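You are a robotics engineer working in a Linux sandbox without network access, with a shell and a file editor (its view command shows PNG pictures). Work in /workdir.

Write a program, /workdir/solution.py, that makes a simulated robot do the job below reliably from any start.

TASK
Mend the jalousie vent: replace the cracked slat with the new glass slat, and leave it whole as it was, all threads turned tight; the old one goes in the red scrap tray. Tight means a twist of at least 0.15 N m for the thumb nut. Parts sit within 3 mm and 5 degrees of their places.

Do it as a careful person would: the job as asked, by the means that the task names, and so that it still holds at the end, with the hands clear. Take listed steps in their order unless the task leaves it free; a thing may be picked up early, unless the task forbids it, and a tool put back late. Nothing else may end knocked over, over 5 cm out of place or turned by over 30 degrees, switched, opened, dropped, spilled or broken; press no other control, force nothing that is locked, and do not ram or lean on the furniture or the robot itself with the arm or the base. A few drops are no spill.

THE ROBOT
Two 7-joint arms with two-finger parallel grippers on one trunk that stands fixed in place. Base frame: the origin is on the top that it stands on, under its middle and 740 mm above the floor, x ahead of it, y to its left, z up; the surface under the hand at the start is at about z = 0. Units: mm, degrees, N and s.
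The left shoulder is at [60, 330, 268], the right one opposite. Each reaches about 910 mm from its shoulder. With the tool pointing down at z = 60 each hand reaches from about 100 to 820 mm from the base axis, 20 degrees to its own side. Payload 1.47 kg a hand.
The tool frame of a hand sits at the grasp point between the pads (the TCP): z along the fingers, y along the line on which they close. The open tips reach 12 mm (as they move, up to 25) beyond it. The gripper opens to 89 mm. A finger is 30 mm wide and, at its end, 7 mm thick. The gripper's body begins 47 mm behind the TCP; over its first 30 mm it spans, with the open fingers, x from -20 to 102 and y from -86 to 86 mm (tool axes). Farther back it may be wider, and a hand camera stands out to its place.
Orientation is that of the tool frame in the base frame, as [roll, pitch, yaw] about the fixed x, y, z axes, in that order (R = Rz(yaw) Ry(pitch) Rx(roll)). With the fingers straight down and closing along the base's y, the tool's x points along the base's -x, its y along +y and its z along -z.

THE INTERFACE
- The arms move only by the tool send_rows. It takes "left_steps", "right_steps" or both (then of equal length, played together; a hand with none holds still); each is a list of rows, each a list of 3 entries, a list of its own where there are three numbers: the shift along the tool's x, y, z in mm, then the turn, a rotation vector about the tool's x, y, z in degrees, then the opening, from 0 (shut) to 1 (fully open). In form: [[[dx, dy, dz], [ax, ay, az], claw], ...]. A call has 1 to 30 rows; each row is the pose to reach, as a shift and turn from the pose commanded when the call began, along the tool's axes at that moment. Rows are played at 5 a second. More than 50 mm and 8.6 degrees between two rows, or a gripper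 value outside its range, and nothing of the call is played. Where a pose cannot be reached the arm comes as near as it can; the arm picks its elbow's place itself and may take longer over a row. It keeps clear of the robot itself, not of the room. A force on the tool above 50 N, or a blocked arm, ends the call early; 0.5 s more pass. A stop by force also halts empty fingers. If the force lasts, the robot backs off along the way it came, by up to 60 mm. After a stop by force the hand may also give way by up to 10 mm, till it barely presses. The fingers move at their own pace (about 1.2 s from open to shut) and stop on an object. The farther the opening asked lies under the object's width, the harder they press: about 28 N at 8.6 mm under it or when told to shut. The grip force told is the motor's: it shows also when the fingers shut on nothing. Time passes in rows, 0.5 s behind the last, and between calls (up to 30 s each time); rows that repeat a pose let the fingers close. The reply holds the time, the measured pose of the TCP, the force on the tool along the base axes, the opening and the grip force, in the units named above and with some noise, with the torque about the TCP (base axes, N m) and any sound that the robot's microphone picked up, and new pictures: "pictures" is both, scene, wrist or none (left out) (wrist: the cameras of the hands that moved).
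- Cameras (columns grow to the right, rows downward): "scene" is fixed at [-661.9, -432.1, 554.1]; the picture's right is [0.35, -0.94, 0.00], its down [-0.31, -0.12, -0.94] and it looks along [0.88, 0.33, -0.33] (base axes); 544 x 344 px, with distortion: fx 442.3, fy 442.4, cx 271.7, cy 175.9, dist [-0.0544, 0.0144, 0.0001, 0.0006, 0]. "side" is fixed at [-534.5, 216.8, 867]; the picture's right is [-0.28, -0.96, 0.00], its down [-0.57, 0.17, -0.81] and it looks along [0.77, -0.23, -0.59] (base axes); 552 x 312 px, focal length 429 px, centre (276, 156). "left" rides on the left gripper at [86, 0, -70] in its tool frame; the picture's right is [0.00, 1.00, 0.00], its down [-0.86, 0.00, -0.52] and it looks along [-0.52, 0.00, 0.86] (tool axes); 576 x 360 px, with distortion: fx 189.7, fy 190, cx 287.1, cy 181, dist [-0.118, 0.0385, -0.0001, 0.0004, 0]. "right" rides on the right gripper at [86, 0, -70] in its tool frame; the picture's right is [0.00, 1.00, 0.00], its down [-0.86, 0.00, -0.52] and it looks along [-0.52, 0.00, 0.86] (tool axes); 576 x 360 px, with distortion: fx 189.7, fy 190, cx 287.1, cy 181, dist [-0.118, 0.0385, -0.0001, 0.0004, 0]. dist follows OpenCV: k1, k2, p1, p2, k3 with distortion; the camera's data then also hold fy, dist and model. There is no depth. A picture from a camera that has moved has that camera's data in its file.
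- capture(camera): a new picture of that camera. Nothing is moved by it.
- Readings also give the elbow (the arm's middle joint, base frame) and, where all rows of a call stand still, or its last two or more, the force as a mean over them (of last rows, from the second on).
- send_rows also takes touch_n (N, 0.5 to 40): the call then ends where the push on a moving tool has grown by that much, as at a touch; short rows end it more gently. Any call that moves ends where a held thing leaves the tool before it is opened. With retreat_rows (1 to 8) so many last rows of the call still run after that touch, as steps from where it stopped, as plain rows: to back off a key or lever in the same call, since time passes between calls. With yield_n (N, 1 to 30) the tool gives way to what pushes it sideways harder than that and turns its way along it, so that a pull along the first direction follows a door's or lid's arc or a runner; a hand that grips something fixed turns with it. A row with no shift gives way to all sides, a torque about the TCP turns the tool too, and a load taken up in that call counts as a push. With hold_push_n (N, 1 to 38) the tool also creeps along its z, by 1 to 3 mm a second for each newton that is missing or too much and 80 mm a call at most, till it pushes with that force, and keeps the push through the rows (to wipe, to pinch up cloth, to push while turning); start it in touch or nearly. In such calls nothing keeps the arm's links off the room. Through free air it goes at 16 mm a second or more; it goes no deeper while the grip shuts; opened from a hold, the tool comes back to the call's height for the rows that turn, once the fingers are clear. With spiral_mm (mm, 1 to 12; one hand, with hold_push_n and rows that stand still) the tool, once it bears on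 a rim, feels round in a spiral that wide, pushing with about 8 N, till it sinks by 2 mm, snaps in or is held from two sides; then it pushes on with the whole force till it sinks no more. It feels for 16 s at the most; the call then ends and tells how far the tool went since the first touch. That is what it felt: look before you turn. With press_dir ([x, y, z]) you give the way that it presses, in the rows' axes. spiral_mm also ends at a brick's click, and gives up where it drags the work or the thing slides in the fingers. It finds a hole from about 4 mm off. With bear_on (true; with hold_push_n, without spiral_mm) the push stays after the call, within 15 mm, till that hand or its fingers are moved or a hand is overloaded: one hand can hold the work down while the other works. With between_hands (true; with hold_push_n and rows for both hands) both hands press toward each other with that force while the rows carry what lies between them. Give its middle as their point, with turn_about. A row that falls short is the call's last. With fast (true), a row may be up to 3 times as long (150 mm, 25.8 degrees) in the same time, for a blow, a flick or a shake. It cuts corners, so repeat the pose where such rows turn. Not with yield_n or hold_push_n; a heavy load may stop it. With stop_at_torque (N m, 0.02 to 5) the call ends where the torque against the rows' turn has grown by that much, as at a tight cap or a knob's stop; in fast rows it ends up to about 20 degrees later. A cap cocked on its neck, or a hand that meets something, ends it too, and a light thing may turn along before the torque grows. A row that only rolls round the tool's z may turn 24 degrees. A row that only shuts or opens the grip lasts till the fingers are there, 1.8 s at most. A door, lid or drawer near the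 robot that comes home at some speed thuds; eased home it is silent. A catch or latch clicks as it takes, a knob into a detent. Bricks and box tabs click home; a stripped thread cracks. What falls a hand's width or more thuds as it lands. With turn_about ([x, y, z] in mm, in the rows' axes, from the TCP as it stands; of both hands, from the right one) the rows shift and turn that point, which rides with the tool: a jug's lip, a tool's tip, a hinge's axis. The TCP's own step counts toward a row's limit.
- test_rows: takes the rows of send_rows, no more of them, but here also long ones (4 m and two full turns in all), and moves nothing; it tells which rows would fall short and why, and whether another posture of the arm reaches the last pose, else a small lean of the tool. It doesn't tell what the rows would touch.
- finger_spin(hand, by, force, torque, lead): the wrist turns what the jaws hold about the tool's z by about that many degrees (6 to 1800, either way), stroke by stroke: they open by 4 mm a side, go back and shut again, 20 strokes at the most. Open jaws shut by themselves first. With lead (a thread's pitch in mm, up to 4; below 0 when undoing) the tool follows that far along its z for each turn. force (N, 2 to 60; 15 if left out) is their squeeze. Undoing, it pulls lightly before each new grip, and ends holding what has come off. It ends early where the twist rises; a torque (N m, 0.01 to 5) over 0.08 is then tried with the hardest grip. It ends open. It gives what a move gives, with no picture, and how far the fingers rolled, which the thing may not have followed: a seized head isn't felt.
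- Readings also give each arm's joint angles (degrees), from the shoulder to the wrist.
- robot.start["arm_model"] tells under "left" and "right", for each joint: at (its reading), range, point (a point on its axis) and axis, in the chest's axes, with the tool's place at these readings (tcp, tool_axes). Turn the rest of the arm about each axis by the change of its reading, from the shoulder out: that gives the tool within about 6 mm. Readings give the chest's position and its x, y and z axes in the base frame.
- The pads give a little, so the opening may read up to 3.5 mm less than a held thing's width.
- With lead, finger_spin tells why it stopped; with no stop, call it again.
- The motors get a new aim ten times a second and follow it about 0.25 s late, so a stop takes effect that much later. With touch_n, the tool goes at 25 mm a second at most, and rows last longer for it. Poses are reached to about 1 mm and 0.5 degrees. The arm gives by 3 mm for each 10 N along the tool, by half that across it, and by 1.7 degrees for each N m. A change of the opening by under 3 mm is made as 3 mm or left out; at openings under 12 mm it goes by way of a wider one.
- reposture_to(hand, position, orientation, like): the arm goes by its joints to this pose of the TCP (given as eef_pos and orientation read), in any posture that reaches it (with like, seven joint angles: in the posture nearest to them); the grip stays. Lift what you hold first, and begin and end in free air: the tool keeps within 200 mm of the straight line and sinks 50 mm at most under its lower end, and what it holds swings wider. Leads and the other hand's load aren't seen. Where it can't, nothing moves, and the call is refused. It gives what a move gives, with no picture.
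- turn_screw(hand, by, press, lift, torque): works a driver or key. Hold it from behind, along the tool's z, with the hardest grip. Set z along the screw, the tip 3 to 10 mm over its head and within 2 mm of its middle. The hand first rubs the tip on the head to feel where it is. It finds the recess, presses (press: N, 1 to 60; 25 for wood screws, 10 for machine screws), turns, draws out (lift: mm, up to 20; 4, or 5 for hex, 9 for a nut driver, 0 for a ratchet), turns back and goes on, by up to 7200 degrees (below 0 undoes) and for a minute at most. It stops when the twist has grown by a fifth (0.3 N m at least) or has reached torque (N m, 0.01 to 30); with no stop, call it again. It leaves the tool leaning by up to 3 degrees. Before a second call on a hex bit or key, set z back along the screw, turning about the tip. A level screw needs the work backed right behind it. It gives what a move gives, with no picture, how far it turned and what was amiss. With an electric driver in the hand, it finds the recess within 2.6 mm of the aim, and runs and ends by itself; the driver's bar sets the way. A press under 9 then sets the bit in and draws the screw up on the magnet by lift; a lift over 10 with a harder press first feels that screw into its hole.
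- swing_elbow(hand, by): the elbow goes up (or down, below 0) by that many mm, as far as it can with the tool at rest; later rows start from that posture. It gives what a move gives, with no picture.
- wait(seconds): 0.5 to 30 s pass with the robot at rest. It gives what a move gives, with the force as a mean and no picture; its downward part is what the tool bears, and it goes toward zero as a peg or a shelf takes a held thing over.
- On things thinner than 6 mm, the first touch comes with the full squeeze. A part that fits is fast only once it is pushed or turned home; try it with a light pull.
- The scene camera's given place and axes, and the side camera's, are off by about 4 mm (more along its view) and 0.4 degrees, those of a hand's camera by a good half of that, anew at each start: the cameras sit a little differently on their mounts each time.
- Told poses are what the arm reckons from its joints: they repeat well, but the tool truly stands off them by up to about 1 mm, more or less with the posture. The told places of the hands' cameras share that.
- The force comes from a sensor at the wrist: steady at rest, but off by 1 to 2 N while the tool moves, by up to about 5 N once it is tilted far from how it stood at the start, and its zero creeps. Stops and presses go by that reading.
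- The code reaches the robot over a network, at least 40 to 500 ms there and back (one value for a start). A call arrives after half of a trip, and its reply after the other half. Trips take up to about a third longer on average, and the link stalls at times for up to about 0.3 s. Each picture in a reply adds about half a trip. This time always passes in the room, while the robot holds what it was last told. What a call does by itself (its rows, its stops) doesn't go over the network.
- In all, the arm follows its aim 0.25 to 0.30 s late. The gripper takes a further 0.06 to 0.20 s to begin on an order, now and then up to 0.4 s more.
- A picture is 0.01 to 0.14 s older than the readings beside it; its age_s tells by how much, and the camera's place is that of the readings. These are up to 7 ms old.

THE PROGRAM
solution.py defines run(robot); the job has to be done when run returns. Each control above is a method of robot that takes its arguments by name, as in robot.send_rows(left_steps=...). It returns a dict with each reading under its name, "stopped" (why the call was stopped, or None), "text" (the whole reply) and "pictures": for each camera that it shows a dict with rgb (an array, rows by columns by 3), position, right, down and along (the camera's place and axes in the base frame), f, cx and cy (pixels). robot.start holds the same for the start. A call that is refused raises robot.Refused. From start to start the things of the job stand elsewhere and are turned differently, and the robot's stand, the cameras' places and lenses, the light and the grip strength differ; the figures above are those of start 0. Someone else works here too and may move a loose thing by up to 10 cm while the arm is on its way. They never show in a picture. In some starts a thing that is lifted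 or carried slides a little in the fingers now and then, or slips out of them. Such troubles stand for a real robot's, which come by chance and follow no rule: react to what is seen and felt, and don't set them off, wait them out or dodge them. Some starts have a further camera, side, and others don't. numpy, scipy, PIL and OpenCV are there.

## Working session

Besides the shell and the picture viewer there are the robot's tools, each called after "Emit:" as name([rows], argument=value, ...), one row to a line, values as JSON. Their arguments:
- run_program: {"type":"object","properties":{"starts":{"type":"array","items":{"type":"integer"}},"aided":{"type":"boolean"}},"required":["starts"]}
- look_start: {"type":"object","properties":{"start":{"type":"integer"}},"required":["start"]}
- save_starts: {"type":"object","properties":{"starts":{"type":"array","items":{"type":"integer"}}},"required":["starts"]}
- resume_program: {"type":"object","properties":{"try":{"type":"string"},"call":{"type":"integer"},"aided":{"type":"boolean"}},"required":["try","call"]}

Start 0 reads:
time_s: 0.0
left_eef_pos: [436.7, 154.8, 272.9]
left_orientation: [179.9, 0.0, 180.0]
left_wrist_force: [0.0, 0.1, 0.0]
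left_moment: [-0.02, 0.01, 0.0]
left_finger_gap: 88.9
left_grip_force: 0.1
left_joint angles: [39.6, -12.2, -13.4, 122.1, -3.1, 69.9, -152.5]
left_elbow: [59.1, 347.1, 564.9]
right_eef_pos: [424.1, -185.1, 268.7]
right_orientation: [180.0, 0.1, -179.9]
right_wrist_force: [0.1, 0.0, 0.0]
right_moment: [0.0, 0.01, 0.0]
right_finger_gap: 88.9
right_grip_force: 0.1
right_joint angles: [81.5, -27.8, -50.5, 126.1, -22.0, 73.6, -139.1]
right_elbow: [84.0, -442.0, 542.9]
chest position: [-0.1, 0.1, 267.9]
chest axes: [[1.0, -0.0002, 0.0], [0.0002, 1.0, 0.0], [0.0, 0.0, 1.0]]
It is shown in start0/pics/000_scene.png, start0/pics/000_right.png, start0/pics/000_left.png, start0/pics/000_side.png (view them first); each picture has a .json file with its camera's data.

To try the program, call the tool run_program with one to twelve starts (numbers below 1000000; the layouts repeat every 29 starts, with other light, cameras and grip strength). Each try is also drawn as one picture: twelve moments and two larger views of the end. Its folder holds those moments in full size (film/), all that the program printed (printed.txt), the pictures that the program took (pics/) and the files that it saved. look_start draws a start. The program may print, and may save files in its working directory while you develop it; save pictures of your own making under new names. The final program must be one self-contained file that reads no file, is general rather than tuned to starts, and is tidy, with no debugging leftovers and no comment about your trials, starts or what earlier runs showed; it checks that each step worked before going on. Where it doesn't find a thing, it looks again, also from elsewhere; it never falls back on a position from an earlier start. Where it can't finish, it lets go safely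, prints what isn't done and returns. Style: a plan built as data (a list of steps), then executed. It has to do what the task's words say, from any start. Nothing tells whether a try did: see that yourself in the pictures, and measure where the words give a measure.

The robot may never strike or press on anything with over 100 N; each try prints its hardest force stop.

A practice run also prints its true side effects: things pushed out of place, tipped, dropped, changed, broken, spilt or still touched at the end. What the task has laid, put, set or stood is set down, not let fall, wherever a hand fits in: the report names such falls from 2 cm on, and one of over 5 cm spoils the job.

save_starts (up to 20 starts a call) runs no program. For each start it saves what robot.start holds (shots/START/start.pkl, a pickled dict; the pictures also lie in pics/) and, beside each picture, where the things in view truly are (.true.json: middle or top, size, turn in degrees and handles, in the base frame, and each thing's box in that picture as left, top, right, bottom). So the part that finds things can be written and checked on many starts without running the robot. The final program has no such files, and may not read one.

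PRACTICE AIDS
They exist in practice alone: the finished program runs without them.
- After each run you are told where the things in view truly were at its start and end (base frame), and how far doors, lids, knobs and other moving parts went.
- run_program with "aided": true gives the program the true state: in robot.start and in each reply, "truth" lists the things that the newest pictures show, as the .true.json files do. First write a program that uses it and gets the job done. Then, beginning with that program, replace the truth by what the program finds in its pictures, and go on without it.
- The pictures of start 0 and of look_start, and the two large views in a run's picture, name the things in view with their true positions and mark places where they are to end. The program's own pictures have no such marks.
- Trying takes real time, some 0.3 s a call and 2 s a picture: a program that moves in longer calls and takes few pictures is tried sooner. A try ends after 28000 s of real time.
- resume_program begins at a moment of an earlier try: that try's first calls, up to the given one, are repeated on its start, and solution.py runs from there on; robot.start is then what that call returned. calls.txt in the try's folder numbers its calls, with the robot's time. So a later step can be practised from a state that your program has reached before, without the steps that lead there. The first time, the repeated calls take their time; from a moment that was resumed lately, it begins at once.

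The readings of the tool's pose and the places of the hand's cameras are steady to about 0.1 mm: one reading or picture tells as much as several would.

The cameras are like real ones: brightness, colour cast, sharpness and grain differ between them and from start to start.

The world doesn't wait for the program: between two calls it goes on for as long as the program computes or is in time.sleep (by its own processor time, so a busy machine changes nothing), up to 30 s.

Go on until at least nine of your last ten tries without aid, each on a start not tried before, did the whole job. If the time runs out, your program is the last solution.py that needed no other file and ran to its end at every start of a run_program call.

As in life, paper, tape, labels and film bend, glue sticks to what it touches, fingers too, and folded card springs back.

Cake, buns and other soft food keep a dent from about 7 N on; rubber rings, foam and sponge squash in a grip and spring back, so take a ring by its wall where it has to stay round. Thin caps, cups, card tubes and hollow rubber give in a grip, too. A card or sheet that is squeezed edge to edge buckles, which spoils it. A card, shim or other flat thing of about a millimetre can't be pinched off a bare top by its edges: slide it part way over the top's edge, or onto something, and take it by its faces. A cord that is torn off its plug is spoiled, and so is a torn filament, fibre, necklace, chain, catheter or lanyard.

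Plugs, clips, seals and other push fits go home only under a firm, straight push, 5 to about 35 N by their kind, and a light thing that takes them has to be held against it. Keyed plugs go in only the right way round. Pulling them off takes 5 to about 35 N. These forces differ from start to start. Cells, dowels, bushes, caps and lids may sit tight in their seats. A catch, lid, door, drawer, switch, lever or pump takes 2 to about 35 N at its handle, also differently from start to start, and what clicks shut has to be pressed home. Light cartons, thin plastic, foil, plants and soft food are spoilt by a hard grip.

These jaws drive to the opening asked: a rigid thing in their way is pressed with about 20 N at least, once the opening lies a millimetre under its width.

```bash
cd /workdir; ls -laR . | head -60; for f in start0/pics/*.json; do echo $f; cat $f; echo; done; nproc; python3 -V
```

```text
.:
total 16
drwxr-xr-x  4 agent agent 4096 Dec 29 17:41 .
drwxr-xr-x 22 root  root  4096 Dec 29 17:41 ..
drwxr-xr-x  2 agent agent 4096 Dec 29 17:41 pics
drwxr-xr-x  3 agent agent 4096 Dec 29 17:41 start0

./pics:
total 8
drwxr-xr-x 2 agent agent 4096 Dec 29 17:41 .
drwxr-xr-x 4 agent agent 4096 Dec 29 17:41 ..

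./start0:
total 12
drwxr-xr-x 3 agent agent 4096 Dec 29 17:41 .
drwxr-xr-x 4 agent agent 4096 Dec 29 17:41 ..
drwxr-xr-x 2 agent agent 4096 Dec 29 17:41 pics

./start0/pics:
total 1168
drwxr-xr-x 2 agent agent   4096 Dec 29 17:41 .
drwxr-xr-x 3 agent agent   4096 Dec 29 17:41 ..
-rw-r--r-- 1 agent agent    269 Jan  1  1970 000_left.json
-rw-r--r-- 1 agent agent 309621 Jan  1  1970 000_left.png
-rw-r--r-- 1 agent agent    272 Jan  1  1970 000_right.json
-rw-r--r-- 1 agent agent 256557 Jan  1  1970 000_right.png
-rw-r--r-- 1 agent agent    274 Jan  1  1970 000_scene.json
-rw-r--r-- 1 agent agent 304600 Jan  1  1970 000_scene.png
-rw-r--r-- 1 agent agent    195 Jan  1  1970 000_side.json
-rw-r--r-- 1 agent agent 292257 Jan  1  1970 000_side.png
start0/pics/000_left.json
{"position": [351.0, 154.6, 343.0], "right": [0.0003, 1.0, 0.0011], "down": [0.8554, -0.0008, 0.5179], "along": [0.5179, 0.0009, -0.8554], "f": 189.7, "cx": 287.1, "cy": 181.0, "fy": 190.0, "dist": [-0.118, 0.0385, -0.0001, 0.0004, 0], "model": "radial", "age_s": 0.02}
start0/pics/000_right.json
{"position": [337.7, -185.0, 337.5], "right": [-0.0015, 1.0, -0.0007], "down": [0.8553, 0.0017, 0.5182], "along": [0.5182, 0.0002, -0.8553], "f": 189.7, "cx": 287.1, "cy": 181.0, "fy": 190.0, "dist": [-0.118, 0.0385, -0.0001, 0.0004, 0], "model": "radial", "age_s": 0.044}
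start0/pics/000_scene.json
{"position": [-661.9, -432.1, 554.1], "right": [0.3523, -0.9359, 0.0], "down": [-0.3101, -0.1168, -0.9435], "along": [0.883, 0.3324, -0.3314], "f": 442.3, "cx": 271.7, "cy": 175.9, "fy": 442.4, "dist": [-0.0544, 0.0144, 0.0001, 0.0006, 0], "model": "radial", "age_s": 0.102}
start0/pics/000_side.json
{"position": [-534.5, 216.8, 867.0], "right": [-0.2798, -0.96, 0.0], "down": [-0.5691, 0.1659, -0.8053], "along": [0.7732, -0.2254, -0.5928], "f": 428.6, "cx": 276.0, "cy": 156.0, "age_s": 0.076}
2
Python 3.13.15
```

View /workdir/start0/pics/000_scene.png

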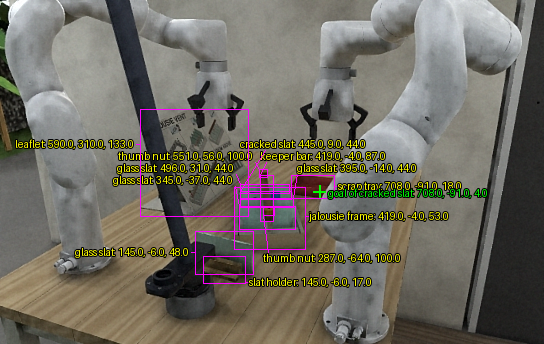

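View /workdir/start0/pics/000_right.png

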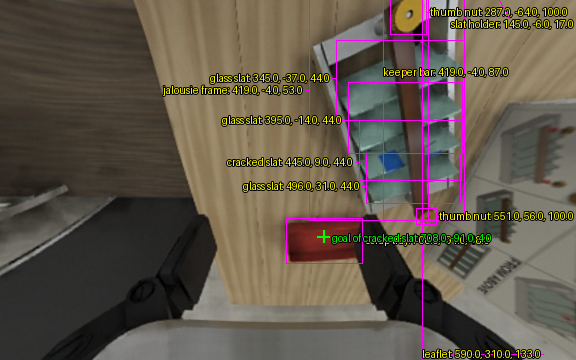

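View /workdir/start0/pics/000_left.png

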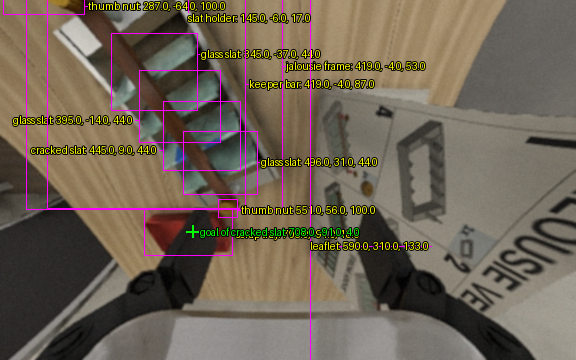

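View /workdir/start0/pics/000_side.png

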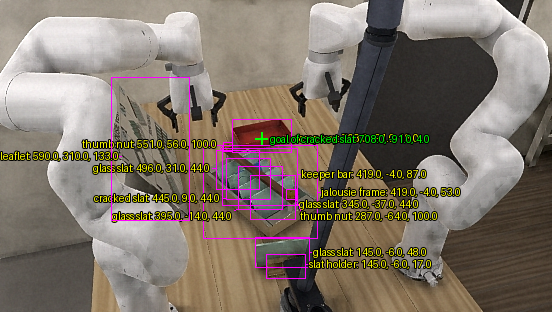

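Emit:
save_starts(starts=[0,1,2,3,4,5,6,7,8,9,10,11,12,13,14,15,16,17,18,19])

```text
shots/0: start.pkl, pics/000_scene.true.json, pics/000_right.true.json, pics/000_left.true.json, pics/000_side.true.json
shots/1: start.pkl, pics/000_scene.true.json, pics/000_right.true.json, pics/000_left.true.json, pics/000_side.true.json
shots/2: start.pkl, pics/000_scene.true.json, pics/000_right.true.json, pics/000_left.true.json, pics/000_side.true.json
shots/3: start.pkl, pics/000_scene.true.json, pics/000_right.true.json, pics/000_left.true.json, pics/000_side.true.json
shots/4: start.pkl, pics/000_scene.true.json, pics/000_right.true.json, pics/000_left.true.json, pics/000_side.true.json
shots/5: start.pkl, pics/000_scene.true.json, pics/000_right.true.json, pics/000_left.true.json, pics/000_side.true.json
shots/6: start.pkl, pics/000_scene.true.json, pics/000_right.true.json, pics/000_left.true.json, pics/000_side.true.json
shots/7: start.pkl, pics/000_scene.true.json, pics/000_right.true.json, pics/000_left.true.json, pics/000_side.true.json
shots/8: start.pkl, pics/000_scene.true.json, pics/000_right.true.json, pics/000_left.true.json, pics/000_side.true.json
shots/9: start.pkl, pics/000_scene.true.json, pics/000_right.true.json, pics/000_left.true.json, pics/000_side.true.json
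shots/10: start.pkl, pics/000_scene.true.json, pics/000_right.true.json, pics/000_left.true.json, pics/000_side.true.json
shots/11: start.pkl, pics/000_scene.true.json, pics/000_right.true.json, pics/000_left.true.json, pics/000_side.true.json
shots/12: start.pkl, pics/000_scene.true.json, pics/000_right.true.json, pics/000_left.true.json, pics/000_side.true.json
shots/13: start.pkl, pics/000_scene.true.json, pics/000_right.true.json, pics/000_left.true.json, pics/000_side.true.json
shots/14: start.pkl, pics/000_scene.true.json, pics/000_right.true.json, pics/000_left.true.json, pics/000_side.true.json
shots/15: start.pkl, pics/000_scene.true.json, pics/000_right.true.json, pics/000_left.true.json, pics/000_side.true.json
shots/16: start.pkl, pics/000_scene.true.json, pics/000_right.true.json, pics/000_left.true.json, pics/000_side.true.json
shots/17: start.pkl, pics/000_scene.true.json, pics/000_right.true.json, pics/000_left.true.json, pics/000_side.true.json
shots/18: start.pkl, pics/000_scene.true.json, pics/000_right.true.json, pics/000_left.true.json, pics/000_side.true.json
shots/19: start.pkl, pics/000_scene.true.json, pics/000_right.true.json, pics/000_left.true.json, pics/000_side.true.json
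```

```bash
cd /workdir; ls -R shots/0; cat shots/0/pics/000_scene.true.json; echo; python3 -c "
import pickle
s=pickle.load(open('shots/0/start.pkl','rb'))
for k,v in s.items():
    if k=='pictures':
        for c,p in v.items(): print(c,{a:(b if a!='rgb' else b.shape) for a,b in p.items()})
    else: print(k,':',v)
"; free -g; pip list 2>/dev/null
```

```text
shots/0:
pics
start.pkl

shots/0/pics:
000_left.json
000_left.png
000_left.true.json
000_right.json
000_right.png
000_right.true.json
000_scene.json
000_scene.png
000_scene.true.json
000_side.json
000_side.png
000_side.true.json
{"time_s": 0.0, "things": [{"name": "jalousie frame", "centre": [419.0, -4.0, 53.0], "size": [320.0, 180.0, 106.0], "yaw": 24.0, "tilt": 0, "foot_top_z": [0.0, 107.0], "box": [234, 187, 305, 249]}, {"name": "glass slat", "centre": [345.0, -37.0, 44.0], "size": [6.0, 150.0, 75.0], "yaw": 24.0, "tilt": 31, "foot_top_z": [11.0, 78.0], "box": [239, 206, 295, 229]}, {"name": "glass slat", "centre": [395.0, -14.0, 44.0], "size": [6.0, 150.0, 75.0], "yaw": 24.0, "tilt": 31, "foot_top_z": [11.0, 78.0], "box": [240, 198, 293, 207]}, {"name": "glass slat", "centre": [145.0, -6.0, 48.0], "size": [6.0, 150.0, 75.0], "yaw": -5.0, "tilt": 0, "foot_top_z": [10.0, 85.0], "box": [195, 231, 253, 274]}, {"name": "glass slat", "centre": [496.0, 31.0, 44.0], "size": [6.0, 150.0, 75.0], "yaw": 24.0, "tilt": 31, "foot_top_z": [11.0, 78.0], "box": [240, 184, 289, 193]}, {"name": "keeper bar", "centre": [419.0, -4.0, 87.0], "size": [320.0, 22.0, 12.0], "yaw": 24.0, "tilt": 0, "foot_top_z": [81.0, 93.0], "box": [260, 175, 273, 221]}, {"name": "thumb nut", "centre": [287.0, -64.0, 100.0], "size": [28.0, 28.0, 16.0], "yaw": 24.0, "tilt": 0, "foot_top_z": [92.0, 108.0], "box": [263, 206, 274, 215]}, {"name": "thumb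 nut", "centre": [551.0, 56.0, 100.0], "size": [28.0, 28.0, 16.0], "yaw": 24.0, "tilt": 0, "foot_top_z": [92.0, 108.0], "box": [259, 169, 267, 177]}, {"name": "cracked slat", "centre": [445.0, 9.0, 44.0], "size": [6.0, 150.0, 75.0], "yaw": 24.0, "tilt": 31, "foot_top_z": [11.0, 78.0], "box": [240, 191, 291, 199]}, {"name": "red scrap tray", "top": [708.0, -91.0, 4.0], "size": [104.0, 180.0], "yaw": 5.0}, {"name": "leaflet", "centre": [590.0, 310.0, 133.0], "size": [420.0, 193.0, 265.0], "yaw": 1.0, "tilt": 0, "foot_top_z": [0.0, 265.0], "box": [140, 109, 248, 216]}, {"name": "scrap tray", "centre": [708.0, -91.0, 18.0], "size": [115.0, 190.0, 35.0], "yaw": 5.0, "tilt": 0, "foot_top_z": [0.0, 35.0], "box": [291, 175, 334, 198]}, {"name": "slat holder", "centre": [145.0, -6.0, 17.0], "size": [70.0, 100.0, 34.0], "yaw": -5.0, "tilt": 0, "foot_top_z": [0.0, 34.0], "box": [203, 256, 245, 283]}]}
stopped : None
text : time_s: 0.0
left_eef_pos: [436.7, 154.8, 272.9]
left_orientation: [179.9, 0.0, 180.0]
left_wrist_force: [0.0, 0.1, 0.0]
left_moment: [-0.02, 0.01, 0.0]
left_finger_gap: 88.9
left_grip_force: 0.1
left_joint angles: [39.6, -12.2, -13.4, 122.1, -3.1, 69.9, -152.5]
left_elbow: [59.1, 347.1, 564.9]
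right_eef_pos: [424.1, -185.1, 268.7]
right_orientation: [180.0, 0.1, -179.9]
right_wrist_force: [0.1, 0.0, 0.0]
right_moment: [0.0, 0.01, 0.0]
right_finger_gap: 88.9
right_grip_force: 0.1
right_joint angles: [81.5, -27.8, -50.5, 126.1, -22.0, 73.6, -139.1]
right_elbow: [84.0, -442.0, 542.9]
chest position: [-0.1, 0.1, 267.9]
chest axes: [[1.0, -0.0002, 0.0], [0.0002, 1.0, 0.0], [0.0, 0.0, 1.0]]
time_s : 0.0
left_eef_pos : [436.7, 154.8, 272.9]
left_orientation : [179.9, 0.0, 180.0]
left_wrist_force : [0.0, 0.1, 0.0]
left_moment : [-0.02, 0.01, 0.0]
left_finger_gap : 88.9
left_grip_force : 0.1
left_joint angles : [39.6, -12.2, -13.4, 122.1, -3.1, 69.9, -152.5]
left_elbow : [59.1, 347.1, 564.9]
right_eef_pos : [424.1, -185.1, 268.7]
right_orientation : [180.0, 0.1, -179.9]
right_wrist_force : [0.1, 0.0, 0.0]
right_moment : [0.0, 0.01, 0.0]
right_finger_gap : 88.9
right_grip_force : 0.1
right_joint angles : [81.5, -27.8, -50.5, 126.1, -22.0, 73.6, -139.1]
right_elbow : [84.0, -442.0, 542.9]
chest position : [-0.1, 0.1, 267.9]
chest axes : [[1.0, -0.0002, 0.0], [0.0002, 1.0, 0.0], [0.0, 0.0, 1.0]]
scene {'position': array([-661.9, -432.1,  554.1]), 'right': array([ 0.3523, -0.9359,  0.    ]), 'down': array([-0.3101, -0.1168, -0.9435]), 'along': array([ 0.883 ,  0.3324, -0.3314]), 'f': 442.3, 'cx': 271.7, 'cy': 175.9, 'fy': 442.4, 'dist': array([-0.0544,  0.0144,  0.0001,  0.0006,  0.    ]), 'model': 'radial', 'age_s': 0.102, 'rgb': (344, 544, 3)}
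right {'position': array([ 337.7, -185. ,  337.5]), 'right': array([-1.5e-03,  1.0e+00, -7.0e-04]), 'down': array([0.8553, 0.0017, 0.5182]), 'along': array([ 5.182e-01,  2.000e-04, -8.553e-01]), 'f': 189.7, 'cx': 287.1, 'cy': 181.0, 'fy': 190.0, 'dist': array([-1.18e-01,  3.85e-02, -1.00e-04,  4.00e-04,  0.00e+00]), 'model': 'radial', 'age_s': 0.044, 'rgb': (360, 576, 3)}
left {'position': array([351. , 154.6, 343. ]), 'right': array([3.0e-04, 1.0e+00, 1.1e-03]), 'down': array([ 8.554e-01, -8.000e-04,  5.179e-01]), 'along': array([ 0.5179,  0.0009, -0.8554]), 'f': 189.7, 'cx': 287.1, 'cy': 181.0, 'fy': 190.0, 'dist': array([-1.18e-01,  3.85e-02, -1.00e-04,  4.00e-04,  0.00e+00]), 'model': 'radial', 'age_s': 0.02, 'rgb': (360, 576, 3)}
side {'position': array([-534.5,  216.8,  867. ]), 'right': array([-0.2798, -0.96  ,  0.    ]), 'down': array([-0.5691,  0.1659, -0.8053]), 'along': array([ 0.7732, -0.2254, -0.5928]), 'f': 428.6, 'cx': 276.0, 'cy': 156.0, 'age_s': 0.076, 'rgb': (312, 552, 3)}
arm_model : {'left': {'at': [39.59, -12.2, -13.39, 122.06, -3.1, 69.86, -152.47], 'range': [[-175.0, 175.0], [-116.0, 118.0], [-175.0, 175.0], [-3.0, 181.0], [-175.0, 175.0], [-95.0, 178.0], [-175.0, 175.0]], 'point': [[60.0, 330.0, 0.0], [60.0, 330.0, 0.0], [12.3, 369.4, 286.4], [58.5, 347.0, 297.2], [369.2, 189.7, 251.8], [369.2, 189.7, 251.8], [436.6, 154.7, 154.8]], 'axis': [[0.0, 0.0, -1.0], [0.6373, 0.7706, 0.0], [0.1628, -0.1346, -0.9774], [0.4456, 0.8939, -0.0489], [-0.8324, 0.4339, 0.3447], [0.4628, 0.8865, 0.0018], [-0.0005, -0.0018, 1.0]], 'slides': [False, False, False, False, False, False, False], 'tcp': [436.6, 154.9, 5.0], 'tool_axes': [[-1.0, 0.0006, -0.0005], [0.0006, 1.0, 0.0018], [0.0005, 0.0018, -1.0]]}, 'right': {'at': [81.49, -27.76, -50.45, 126.09, -22.02, 73.6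, -139.06], 'range': [[-175.0, 175.0], [-116.0, 118.0], [-175.0, 175.0], [-3.0, 181.0], [-175.0, 175.0], [-95.0, 178.0], [-175.0, 175.0]], 'point': [[60.0, -330.0, 0.0], [60.0, -330.0, 0.0], [39.8, -465.0, 259.3], [84.2, -441.7, 274.9], [366.6, -234.7, 247.4], [366.6, -234.7, 247.4], [424.0, -184.9, 150.4]], 'axis': [[0.0, 0.0, 1.0], [-0.989, 0.1479, 0.0], [-0.0689, -0.4606, 0.8849], [-0.5288, 0.7691, 0.3591], [0.7242, 0.6295, -0.2817], [-0.6562, 0.7546, -0.0007], [0.001, -0.0001, -1.0]], 'slides': [False, False, False, False, False, False, False], 'tcp': [424.2, -184.9, 0.6], 'tool_axes': [[-1.0, -0.0011, -0.001], [-0.0011, 1.0, -0.0001], [0.001, -0.0001, -1.0]]}}
               total        used        free      shared  buff/cache   available
Mem:               3           0           3           0           0           3
Swap:              0           0           0
```

```bash
cd /workdir; mkdir -p view; cat > lay.py <<'E'
import json,glob,sys
for s in range(29):
    d={}
    fs=glob.glob(f'shots/{s}/pics/*.true.json')
    if not fs: continue
    th={}
    for f in fs:
        for t in json.load(open(f))['things']:
            c=t.get('centre',t.get('top'))
            th[(t['name'],tuple(c))]=t
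    print('---',s,len(fs))
    for (n,c),t in sorted(th.items()):
        print('  ',n,c,t['size'],'yaw',t['yaw'],'tilt',t.get('tilt'),t.get('foot_top_z'))
E
python3 lay.py | head -120
python3 -c "
import pickle,cv2,numpy as np
for s in [0,1]:
  st=pickle.load(open(f'shots/{s}/start.pkl','rb'))
  ims=[]
  for c in ['scene','side','left','right']:
    im=st['pictures'][c]['rgb'][:,:,::-1]
    im=cv2.resize(im,None,fx=2,fy=2,interpolation=cv2.INTER_CUBIC)
    cv2.imwrite(f'view/s{s}_{c}.png',im)
"
```

```text
--- 0 4
   cracked slat (445.0, 9.0, 44.0) [6.0, 150.0, 75.0] yaw 24.0 tilt 31 [11.0, 78.0]
   glass slat (145.0, -6.0, 48.0) [6.0, 150.0, 75.0] yaw -5.0 tilt 0 [10.0, 85.0]
   glass slat (345.0, -37.0, 44.0) [6.0, 150.0, 75.0] yaw 24.0 tilt 31 [11.0, 78.0]
   glass slat (395.0, -14.0, 44.0) [6.0, 150.0, 75.0] yaw 24.0 tilt 31 [11.0, 78.0]
   glass slat (496.0, 31.0, 44.0) [6.0, 150.0, 75.0] yaw 24.0 tilt 31 [11.0, 78.0]
   jalousie frame (419.0, -4.0, 53.0) [320.0, 180.0, 106.0] yaw 24.0 tilt 0 [0.0, 107.0]
   keeper bar (419.0, -4.0, 87.0) [320.0, 22.0, 12.0] yaw 24.0 tilt 0 [81.0, 93.0]
   leaflet (590.0, 310.0, 133.0) [420.0, 193.0, 265.0] yaw 1.0 tilt 0 [0.0, 265.0]
   red scrap tray (708.0, -91.0, 4.0) [104.0, 180.0] yaw 5.0 tilt None None
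   scrap tray (708.0, -91.0, 18.0) [115.0, 190.0, 35.0] yaw 5.0 tilt 0 [0.0, 35.0]
   slat holder (145.0, -6.0, 17.0) [70.0, 100.0, 34.0] yaw -5.0 tilt 0 [0.0, 34.0]
   thumb nut (287.0, -64.0, 100.0) [28.0, 28.0, 16.0] yaw 24.0 tilt 0 [92.0, 108.0]
   thumb nut (551.0, 56.0, 100.0) [28.0, 28.0, 16.0] yaw 24.0 tilt 0 [92.0, 108.0]
--- 1 4
   cracked slat (520.0, -21.0, 44.0) [6.0, 150.0, 75.0] yaw -10.0 tilt 31 [11.0, 78.0]
   glass slat (205.0, -60.0, 48.0) [6.0, 150.0, 75.0] yaw 34.0 tilt 0 [10.0, 85.0]
   glass slat (411.0, -2.0, 44.0) [6.0, 150.0, 75.0] yaw -10.0 tilt 31 [11.0, 78.0]
   glass slat (465.0, -11.0, 44.0) [6.0, 150.0, 75.0] yaw -10.0 tilt 31 [11.0, 78.0]
   glass slat (574.0, -30.0, 44.0) [6.0, 150.0, 75.0] yaw -10.0 tilt 31 [11.0, 78.0]
   jalousie frame (491.0, -16.0, 53.0) [320.0, 180.0, 106.0] yaw -10.0 tilt 0 [0.0, 107.0]
   keeper bar (491.0, -16.0, 87.0) [320.0, 22.0, 12.0] yaw -10.0 tilt 0 [81.0, 93.0]
   leaflet (551.0, 236.0, 133.0) [420.0, 193.0, 265.0] yaw 3.0 tilt 0 [0.0, 265.0]
   red scrap tray (890.0, 70.0, 4.0) [104.0, 180.0] yaw 30.0 tilt None None
   slat holder (205.0, -60.0, 17.0) [70.0, 100.0, 34.0] yaw 34.0 tilt 0 [0.0, 34.0]
   thumb nut (348.0, 9.0, 100.0) [28.0, 28.0, 16.0] yaw -10.0 tilt 0 [92.0, 108.0]
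   thumb nut (634.0, -41.0, 100.0) [28.0, 28.0, 16.0] yaw -10.0 tilt 0 [92.0, 108.0]
--- 2 4
   cracked slat (460.0, -160.0, 44.0) [6.0, 150.0, 75.0] yaw -39.0 tilt 31 [11.0, 78.0]
   glass slat (223.0, -28.0, 48.0) [6.0, 150.0, 75.0] yaw -35.0 tilt 0 [10.0, 85.0]
   glass slat (374.0, -91.0, 44.0) [6.0, 150.0, 75.0] yaw -39.0 tilt 31 [11.0, 78.0]
   glass slat (417.0, -126.0, 44.0) [6.0, 150.0, 75.0] yaw -39.0 tilt 31 [11.0, 78.0]
   glass slat (503.0, -195.0, 44.0) [6.0, 150.0, 75.0] yaw -39.0 tilt 31 [11.0, 78.0]
   jalousie frame (437.0, -142.0, 53.0) [320.0, 180.0, 106.0] yaw -39.0 tilt 0 [0.0, 107.0]
   keeper bar (437.0, -142.0, 87.0) [320.0, 22.0, 12.0] yaw -39.0 tilt 0 [81.0, 93.0]
   leaflet (625.0, 40.0, 133.0) [420.0, 193.0, 265.0] yaw -38.0 tilt 0 [0.0, 265.0]
   red scrap tray (759.0, -334.0, 4.0) [104.0, 180.0] yaw -39.0 tilt None None
   slat holder (223.0, -28.0, 17.0) [70.0, 100.0, 34.0] yaw -35.0 tilt 0 [0.0, 34.0]
   thumb nut (324.0, -51.0, 100.0) [28.0, 28.0, 16.0] yaw -39.0 tilt 0 [92.0, 108.0]
   thumb nut (550.0, -233.0, 100.0) [28.0, 28.0, 16.0] yaw -39.0 tilt 0 [92.0, 108.0]
--- 3 4
   cracked slat (319.0, -189.0, 44.0) [6.0, 150.0, 75.0] yaw -60.0 tilt 31 [11.0, 78.0]
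   glass slat (150.0, 34.0, 48.0) [6.0, 150.0, 75.0] yaw -42.0 tilt 0 [10.0, 85.0]
   glass slat (264.0, -94.0, 44.0) [6.0, 150.0, 75.0] yaw -60.0 tilt 31 [11.0, 78.0]
   glass slat (292.0, -142.0, 44.0) [6.0, 150.0, 75.0] yaw -60.0 tilt 31 [11.0, 78.0]
   glass slat (347.0, -237.0, 44.0) [6.0, 150.0, 75.0] yaw -60.0 tilt 31 [11.0, 78.0]
   jalousie frame (305.0, -164.0, 53.0) [320.0, 180.0, 106.0] yaw -60.0 tilt 0 [0.0, 107.0]
   keeper bar (305.0, -164.0, 87.0) [320.0, 22.0, 12.0] yaw -60.0 tilt 0 [81.0, 93.0]
   leaflet (553.0, -61.0, 133.0) [420.0, 193.0, 265.0] yaw -45.0 tilt 0 [0.0, 265.0]
   red scrap tray (572.0, -539.0, 4.0) [104.0, 180.0] yaw -79.0 tilt None None
   scrap tray (572.0, -539.0, 18.0) [115.0, 190.0, 35.0] yaw -79.0 tilt 0 [0.0, 35.0]
   thumb nut (232.0, -38.0, 100.0) [28.0, 28.0, 16.0] yaw -60.0 tilt 0 [92.0, 108.0]
   thumb nut (377.0, -290.0, 100.0) [28.0, 28.0, 16.0] yaw -60.0 tilt 0 [92.0, 108.0]
--- 4 4
   cracked slat (583.0, -105.0, 44.0) [6.0, 150.0, 75.0] yaw -8.0 tilt 31 [11.0, 78.0]
   glass slat (246.0, -72.0, 48.0) [6.0, 150.0, 75.0] yaw -5.0 tilt 0 [10.0, 85.0]
   glass slat (474.0, -89.0, 44.0) [6.0, 150.0, 75.0] yaw -8.0 tilt 31 [11.0, 78.0]
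   glass slat (529.0, -97.0, 44.0) [6.0, 150.0, 75.0] yaw -8.0 tilt 31 [11.0, 78.0]
   glass slat (638.0, -113.0, 44.0) [6.0, 150.0, 75.0] yaw -8.0 tilt 31 [11.0, 78.0]
   jalousie frame (554.0, -101.0, 53.0) [320.0, 180.0, 106.0] yaw -8.0 tilt 0 [0.0, 107.0]
   keeper bar (554.0, -101.0, 87.0) [320.0, 22.0, 12.0] yaw -8.0 tilt 0 [81.0, 93.0]
   leaflet (446.0, 296.0, 133.0) [420.0, 193.0, 265.0] yaw -5.0 tilt 0 [0.0, 265.0]
   red scrap tray (871.0, 157.0, 4.0) [104.0, 180.0] yaw 6.0 tilt None None
   thumb nut (411.0, -80.0, 100.0) [28.0, 28.0, 16.0] yaw -8.0 tilt 0 [92.0, 108.0]
   thumb nut (698.0, -121.0, 100.0) [28.0, 28.0, 16.0] yaw -8.0 tilt 0 [92.0, 108.0]
--- 5 4
   cracked slat (435.0, -195.0, 44.0) [6.0, 150.0, 75.0] yaw -56.0 tilt 31 [11.0, 78.0]
   glass slat (121.0, 81.0, 48.0) [6.0, 150.0, 75.0] yaw 28.0 tilt 0 [10.0, 85.0]
   glass slat (374.0, -104.0, 44.0) [6.0, 150.0, 75.0] yaw -56.0 tilt 31 [11.0, 78.0]
   glass slat (404.0, -149.0, 44.0) [6.0, 150.0, 75.0] yaw -56.0 tilt 31 [11.0, 78.0]
   glass slat (466.0, -240.0, 44.0) [6.0, 150.0, 75.0] yaw -56.0 tilt 31 [11.0, 78.0]
   jalousie frame (419.0, -171.0, 53.0) [320.0, 180.0, 106.0] yaw -56.0 tilt 0 [0.0, 107.0]
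   keeper bar (419.0, -171.0, 87.0) [320.0, 22.0, 12.0] yaw -56.0 tilt 0 [81.0, 93.0]
   leaflet (480.0, 189.0, 133.0) [420.0, 193.0, 265.0] yaw 12.0 tilt 0 [0.0, 265.0]
   red scrap tray (797.0, -93.0, 4.0) [104.0, 180.0] yaw -28.0 tilt None None
   scrap tray (797.0, -93.0, 18.0) [115.0, 190.0, 35.0] yaw -28.0 tilt 0 [0.0, 35.0]
   slat holder (121.0, 81.0, 17.0) [70.0, 100.0, 34.0] yaw 28.0 tilt 0 [0.0, 34.0]
   thumb nut (338.0, -50.0, 100.0) [28.0, 28.0, 16.0] yaw -56.0 tilt 0 [92.0, 108.0]
   thumb nut (500.0, -291.0, 100.0) [28.0, 28.0, 16.0] yaw -56.0 tilt 0 [92.0, 108.0]
--- 6 4
   cracked slat (501.0, -156.0, 44.0) [6.0, 150.0, 75.0] yaw -16.0 tilt 31 [11.0, 78.0]
   glass slat (173.0, 84.0, 48.0) [6.0, 150.0, 75.0] yaw -22.0 tilt 0 [10.0, 85.0]
   glass slat (396.0, -126.0, 44.0) [6.0, 150.0, 75.0] yaw -16.0 tilt 31 [11.0, 78.0]
   glass slat (449.0, -141.0, 44.0) [6.0, 150.0, 75.0] yaw -16.0 tilt 31 [11.0, 78.0]
   glass slat (554.0, -171.0, 44.0) [6.0, 150.0, 75.0] yaw -16.0 tilt 31 [11.0, 78.0]
   jalousie frame (473.0, -148.0, 53.0) [320.0, 180.0, 106.0] yaw -16.0 tilt 0 [0.0, 107.0]
   keeper bar (473.0, -148.0, 87.0) [320.0, 22.0, 12.0] yaw -16.0 tilt 0 [81.0, 93.0]
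   leaflet (504.0, 163.0, 133.0) [420.0, 193.0, 265.0] yaw 4.0 tilt 0 [0.0, 265.0]
   red scrap tray (827.0, -26.0, 4.0) [104.0, 180.0] yaw 11.0 tilt None None
   scrap tray (827.0, -26.0, 18.0) [115.0, 190.0, 35.0] yaw 11.0 tilt 0 [0.0, 35.0]
   slat holder (173.0, 84.0, 17.0) [70.0, 100.0, 34.0] yaw -22.0 tilt 0 [0.0, 34.0]
   thumb nut (334.0, -108.0, 100.0) [28.0, 28.0, 16.0] yaw -16.0 tilt 0 [92.0, 108.0]
   thumb nut (613.0, -188.0, 100.0) [28.0, 28.0, 16.0] yaw -16.0 tilt 0 [92.0, 108.0]
--- 7 4
   cracked slat (511.0, -72.0, 44.0) [6.0, 150.0, 75.0] yaw -39.0 tilt 31 [11.0, 78.0]
   glass slat (173.0, -27.0, 48.0) [6.0, 150.0, 75.0] yaw -12.0 tilt 0 [10.0, 85.0]
   glass slat (426.0, -3.0, 44.0) [6.0, 150.0, 75.0] yaw -39.0 tilt 31 [11.0, 78.0]
   glass slat (469.0, -37.0, 44.0) [6.0, 150.0, 75.0] yaw -39.0 tilt 31 [11.0, 78.0]
   glass slat (554.0, -106.0, 44.0) [6.0, 150.0, 75.0] yaw -39.0 tilt 31 [11.0, 78.0]
   jalousie frame (489.0, -53.0, 53.0) [320.0, 180.0, 106.0] yaw -39.0 tilt 0 [0.0, 107.0]
   keeper bar (489.0, -53.0, 87.0) [320.0, 22.0, 12.0] yaw -39.0 tilt 0 [81.0, 93.0]
   leaflet (481.0, 330.0, 133.0) [420.0, 193.0, 265.0] yaw -1.0 tilt 0 [0.0, 265.0]
   red scrap tray (807.0, 185.0, 4.0) [104.0, 180.0] yaw -18.0 tilt None None
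   slat holder (173.0, -27.0, 17.0) [70.0, 100.0, 34.0] yaw -12.0 tilt 0 [0.0, 34.0]
   thumb nut (376.0, 38.0, 100.0) [28.0, 28.0, 16.0] yaw -39.0 tilt 0 [92.0, 108.0]
   thumb nut (601.0, -145.0, 100.0) [28.0, 28.0, 16.0] yaw -39.0 tilt 0 [92.0, 108.0]
--- 8 4
   cracked slat (219.0, -211.0, 44.0) [6.0, 150.0, 75.0] yaw -70.0 tilt 31 [11.0, 78.0]
   glass slat (115.0, 123.0, 48.0) [6.0, 150.0, 75.0] yaw -32.0 tilt 0 [10.0, 85.0]
   glass slat (181.0, -108.0, 44.0) [6.0, 150.0, 75.0] yaw -70.0 tilt 31 [11.0, 78.0]
   glass slat (200.0, -160.0, 44.0) [6.0, 150.0, 75.0] yaw -70.0 tilt 31 [11.0, 78.0]
   glass slat (238.0, -263.0, 44.0) [6.0, 150.0, 75.0] yaw -70.0 tilt 31 [11.0, 78.0]
   jalousie frame (209.0, -184.0, 53.0) [320.0, 180.0, 106.0] yaw -70.0 tilt 0 [0.0, 107.0]
   keeper bar (209.0, -184.0, 87.0) [320.0, 22.0, 12.0] yaw -70.0 tilt 0 [81.0, 93.0]
   leaflet (521.0, -44.0, 133.0) [420.0, 193.0, 265.0] yaw -30.0 tilt 0 [0.0, 265.0]
   red scrap tray (470.0, -468.0, 4.0) [104.0, 180.0] yaw -59.0 tilt None None
   scrap tray (470.0, -468.0, 18.0) [115.0, 190.0, 35.0] yaw -59.0 tilt 0 [0.0, 35.0]
   slat holder (115.0, 123.0, 17.0) [70.0, 100.0, 34.0] yaw -32.0 tilt 0 [0.0, 34.0]
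   thumb nut (159.0, -48.0, 100.0) [28.0, 28.0, 16.0] yaw -70.0 tilt 0 [92.0, 108.0]
   thumb nut (259.0, -320.0, 100.0) [28.0, 28.0, 16.0] yaw -70.0 tilt 0 [92.0, 108.0]
```

Emit:
save_starts(starts=[20,21,22,23,24,25,26,27,28])

```text
shots/20: start.pkl, pics/000_scene.true.json, pics/000_right.true.json, pics/000_left.true.json, pics/000_side.true.json
shots/21: start.pkl, pics/000_scene.true.json, pics/000_right.true.json, pics/000_left.true.json, pics/000_side.true.json
shots/22: start.pkl, pics/000_scene.true.json, pics/000_right.true.json, pics/000_left.true.json, pics/000_side.true.json
shots/23: start.pkl, pics/000_scene.true.json, pics/000_right.true.json, pics/000_left.true.json, pics/000_side.true.json
shots/24: start.pkl, pics/000_scene.true.json, pics/000_right.true.json, pics/000_left.true.json, pics/000_side.true.json
shots/25: start.pkl, pics/000_scene.true.json, pics/000_right.true.json, pics/000_left.true.json, pics/000_side.true.json
shots/26: start.pkl, pics/000_scene.true.json, pics/000_right.true.json, pics/000_left.true.json, pics/000_side.true.json
shots/27: start.pkl, pics/000_scene.true.json, pics/000_right.true.json, pics/000_left.true.json, pics/000_side.true.json
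shots/28: start.pkl, pics/000_scene.true.json, pics/000_right.true.json, pics/000_left.true.json, pics/000_side.true.json
```

```bash
cd /workdir; cat > lay2.py <<'E'
import json,glob,sys,pickle,numpy as np
def truth(s):
    th={}
    for f in glob.glob(f'shots/{s}/pics/*.true.json'):
        for t in json.load(open(f))['things']:
            c=t.get('centre',t.get('top'))
            th[(t['name'],tuple(c))]=t
    return list(th.values())
if __name__=='__main__':
  for s in range(29):
    th=truth(s)
    st=pickle.load(open(f'shots/{s}/start.pkl','rb'))
    g=lambda n:[t for t in th if t['name']==n]
    fr=g('jalousie frame')[0]; a=np.radians(fr['yaw']); u=np.array([np.cos(a),np.sin(a)])
    cr=g('cracked slat')[0]
    new=[t for t in g('glass slat') if t['tilt']<10]
    lf=g('leaflet'); tr=g('red scrap tray')
    f=lambda t:(tuple(int(v) for v in t[0].get('centre',t[0].get('top'))[:2]),int(t[0]['yaw'])) if t else None
    print(s,'fr',f([fr]),fr['size'],'cr u=%.0f'%((np.array(cr['centre'][:2])-fr['centre'][:2])@u),'new',f(new),'leaf',f(lf),'tray',f(tr),list(st['pictures']),[int(v) for v in st['left_eef_pos']],[int(v) for v in st['right_eef_pos']], sorted(set(t['name'] for t in th)-{'jalousie frame','glass slat','cracked slat','keeper bar','leaflet','red scrap tray','scrap tray','slat holder','thumb nut'}))
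E
python3 lay2.py
```

```text
0 fr ((419, -4), 24) [320.0, 180.0, 106.0] cr u=29 new ((145, -6), -5) leaf ((590, 310), 1) tray ((708, -91), 5) ['scene', 'right', 'left', 'side'] [436, 154, 272] [424, -185, 268] []
1 fr ((491, -16), -10) [320.0, 180.0, 106.0] cr u=29 new ((205, -60), 34) leaf ((551, 236), 3) tray ((890, 70), 30) ['scene', 'right', 'left', 'side'] [414, 204, 309] [549, -329, 309] []
2 fr ((437, -142), -39) [320.0, 180.0, 106.0] cr u=29 new ((223, -28), -35) leaf ((625, 40), -38) tray ((759, -334), -39) ['scene', 'right', 'left', 'side'] [389, 38, 332] [346, -307, 333] []
3 fr ((305, -164), -60) [320.0, 180.0, 106.0] cr u=29 new ((150, 34), -42) leaf ((553, -61), -45) tray ((572, -539), -79) ['scene', 'right', 'left', 'side'] [462, -24, 341] [438, -480, 367] []
4 fr ((554, -101), -8) [320.0, 180.0, 106.0] cr u=29 new ((246, -72), -5) leaf ((446, 296), -5) tray ((871, 157), 6) ['scene', 'right', 'left', 'side'] [519, 116, 325] [665, -330, 215] []
5 fr ((419, -171), -56) [320.0, 180.0, 106.0] cr u=29 new ((121, 81), 28) leaf ((480, 189), 12) tray ((797, -93), -28) ['scene', 'right', 'left', 'side'] [385, 69, 362] [665, -330, 216] []
6 fr ((473, -148), -16) [320.0, 180.0, 106.0] cr u=29 new ((173, 84), -22) leaf ((504, 163), 4) tray ((827, -26), 11) ['scene', 'right', 'left', 'side'] [316, 46, 371] [665, -329, 216] []
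7 fr ((489, -53), -39) [320.0, 180.0, 106.0] cr u=29 new ((173, -27), -12) leaf ((481, 330), -1) tray ((807, 185), -18) ['scene', 'right', 'left', 'side'] [358, 158, 316] [410, -214, 322] []
8 fr ((209, -184), -70) [320.0, 180.0, 106.0] cr u=29 new ((115, 123), -32) leaf ((521, -44), -30) tray ((470, -468), -59) ['scene', 'right', 'left', 'side'] [316, -47, 367] [408, -500, 355] []
9 fr ((389, -187), -36) [320.0, 180.0, 106.0] cr u=29 new ((173, -47), -33) leaf ((551, 15), -44) tray ((692, -393), -66) ['scene', 'right', 'left', 'side'] [462, -12, 325] [375, -425, 369] []
10 fr ((439, -31), -53) [320.0, 180.0, 106.0] cr u=29 new ((166, -11), -26) leaf ((377, 316), -5) tray ((735, 146), 16) ['scene', 'right', 'left', 'side'] [432, 165, 297] [549, -330, 298] []
11 fr ((302, 193), -31) [320.0, 180.0, 106.0] cr u=29 new ((326, 430), -121) leaf ((646, 151), -102) tray ((464, -277), -125) ['scene', 'right', 'left', 'side'] [392, 392, 281] [462, 16, 306] []
12 fr ((328, -150), -68) [320.0, 180.0, 106.0] cr u=29 new ((134, 4), -54) leaf ((487, 195), -49) tray ((587, -352), -35) ['scene', 'right', 'left', 'side'] [462, -6, 361] [347, -350, 335] []
13 fr ((494, 3), -27) [320.0, 180.0, 106.0] cr u=30 new ((179, 86), 3) leaf ((546, 328), 4) tray ((853, 166), 3) ['scene', 'right', 'left', 'side'] [351, 172, 346] [366, -139, 320] []
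14 fr ((453, -86), -34) [320.0, 180.0, 106.0] cr u=29 new ((57, 159), 28) leaf ((402, 298), -15) tray ((784, 64), 12) ['scene', 'right', 'left', 'side'] [454, 89, 274] [434, -330, 274] []
15 fr ((452, 4), 14) [320.0, 180.0, 106.0] cr u=29 new ((202, 93), 10) leaf ((486, 310), -6) tray ((776, 42), 177) ['scene', 'right', 'left', 'side'] [422, 188, 292] [549, -330, 292] []
16 fr ((517, -89), 36) [320.0, 180.0, 106.0] cr u=29 new ((259, -38), -9) leaf ((479, 323), -2) tray ((910, 147), -36) ['scene', 'right', 'left', 'side'] [373, 117, 320] [410, -213, 294] []
17 fr ((383, -306), -23) [320.0, 180.0, 106.0] cr u=29 new ((187, -31), -31) leaf ((544, 22), -43) tray ((654, -466), -54) ['scene', 'right', 'left', 'side'] [490, -29, 297] [374, -519, 339] []
18 fr ((374, -17), 5) [320.0, 180.0, 106.0] cr u=29 new ((135, 11), -23) leaf ((431, 112), -165) tray ((784, 128), -9) ['scene', 'right', 'left', 'side'] [433, 163, 273] [360, -154, 369] []
19 fr ((275, 207), -76) [320.0, 180.0, 106.0] cr u=29 new ((251, 518), -126) leaf ((618, 180), -90) tray ((291, -231), -104) ['scene', 'right', 'left', 'side'] [463, 477, 295] [387, 55, 336] []
20 fr ((269, -152), -94) [320.0, 180.0, 106.0] cr u=29 new ((61, 131), -61) leaf ((582, 55), -41) tray ((577, -332), -13) ['scene', 'right', 'left', 'side'] [316, -48, 372] [373, -489, 372] []
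21 fr ((642, -34), 66) [320.0, 180.0, 106.0] cr u=29 new ((195, -77), -24) leaf ((629, 326), -5) tray ((873, 4), 3) ['scene', 'right', 'left', 'side'] [355, 163, 355] [425, -247, 275] []
22 fr ((379, -154), -34) [320.0, 180.0, 106.0] cr u=29 new ((164, 81), -59) leaf ((588, 32), -42) tray ((606, -483), -67) ['scene', 'right', 'left', 'side'] [389, -39, 331] [385, -471, 301] []
23 fr ((390, -175), -64) [320.0, 180.0, 106.0] cr u=29 new ((196, 65), -75) leaf ((594, 29), -39) tray ((636, -478), -8) ['scene', 'right', 'left', 'side'] [462, -23, 288] [438, -447, 267] []
24 fr ((468, -82), 25) [320.0, 180.0, 106.0] cr u=29 new ((211, 59), 18) leaf ((510, 266), -19) tray ((884, 169), -13) ['scene', 'right', 'left', 'side'] [431, 167, 285] [385, -256, 307] []
25 fr ((513, -67), -33) [320.0, 180.0, 106.0] cr u=30 new ((219, -47), -31) leaf ((567, 299), -11) tray ((817, 12), -8) ['scene', 'right', 'left', 'side'] [370, 127, 361] [398, -236, 277] []
26 fr ((464, 1), 45) [320.0, 180.0, 106.0] cr u=30 new ((207, 94), -33) leaf ((617, 308), -2) tray ((885, -65), -23) ['scene', 'right', 'left', 'side'] [367, 136, 345] [350, -175, 349] []
27 fr ((592, -13), -34) [320.0, 180.0, 106.0] cr u=30 new ((283, 173), 31) leaf ((606, 281), 1) tray ((881, 31), -8) ['scene', 'right', 'left', 'side'] [365, 142, 312] [356, -162, 356] []
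28 fr ((529, -68), -32) [320.0, 180.0, 106.0] cr u=29 new ((216, 38), -28) leaf ((626, 324), -6) tray ((845, 54), 11) ['scene', 'right', 'left', 'side'] [374, 114, 363] [418, -197, 308] []
```

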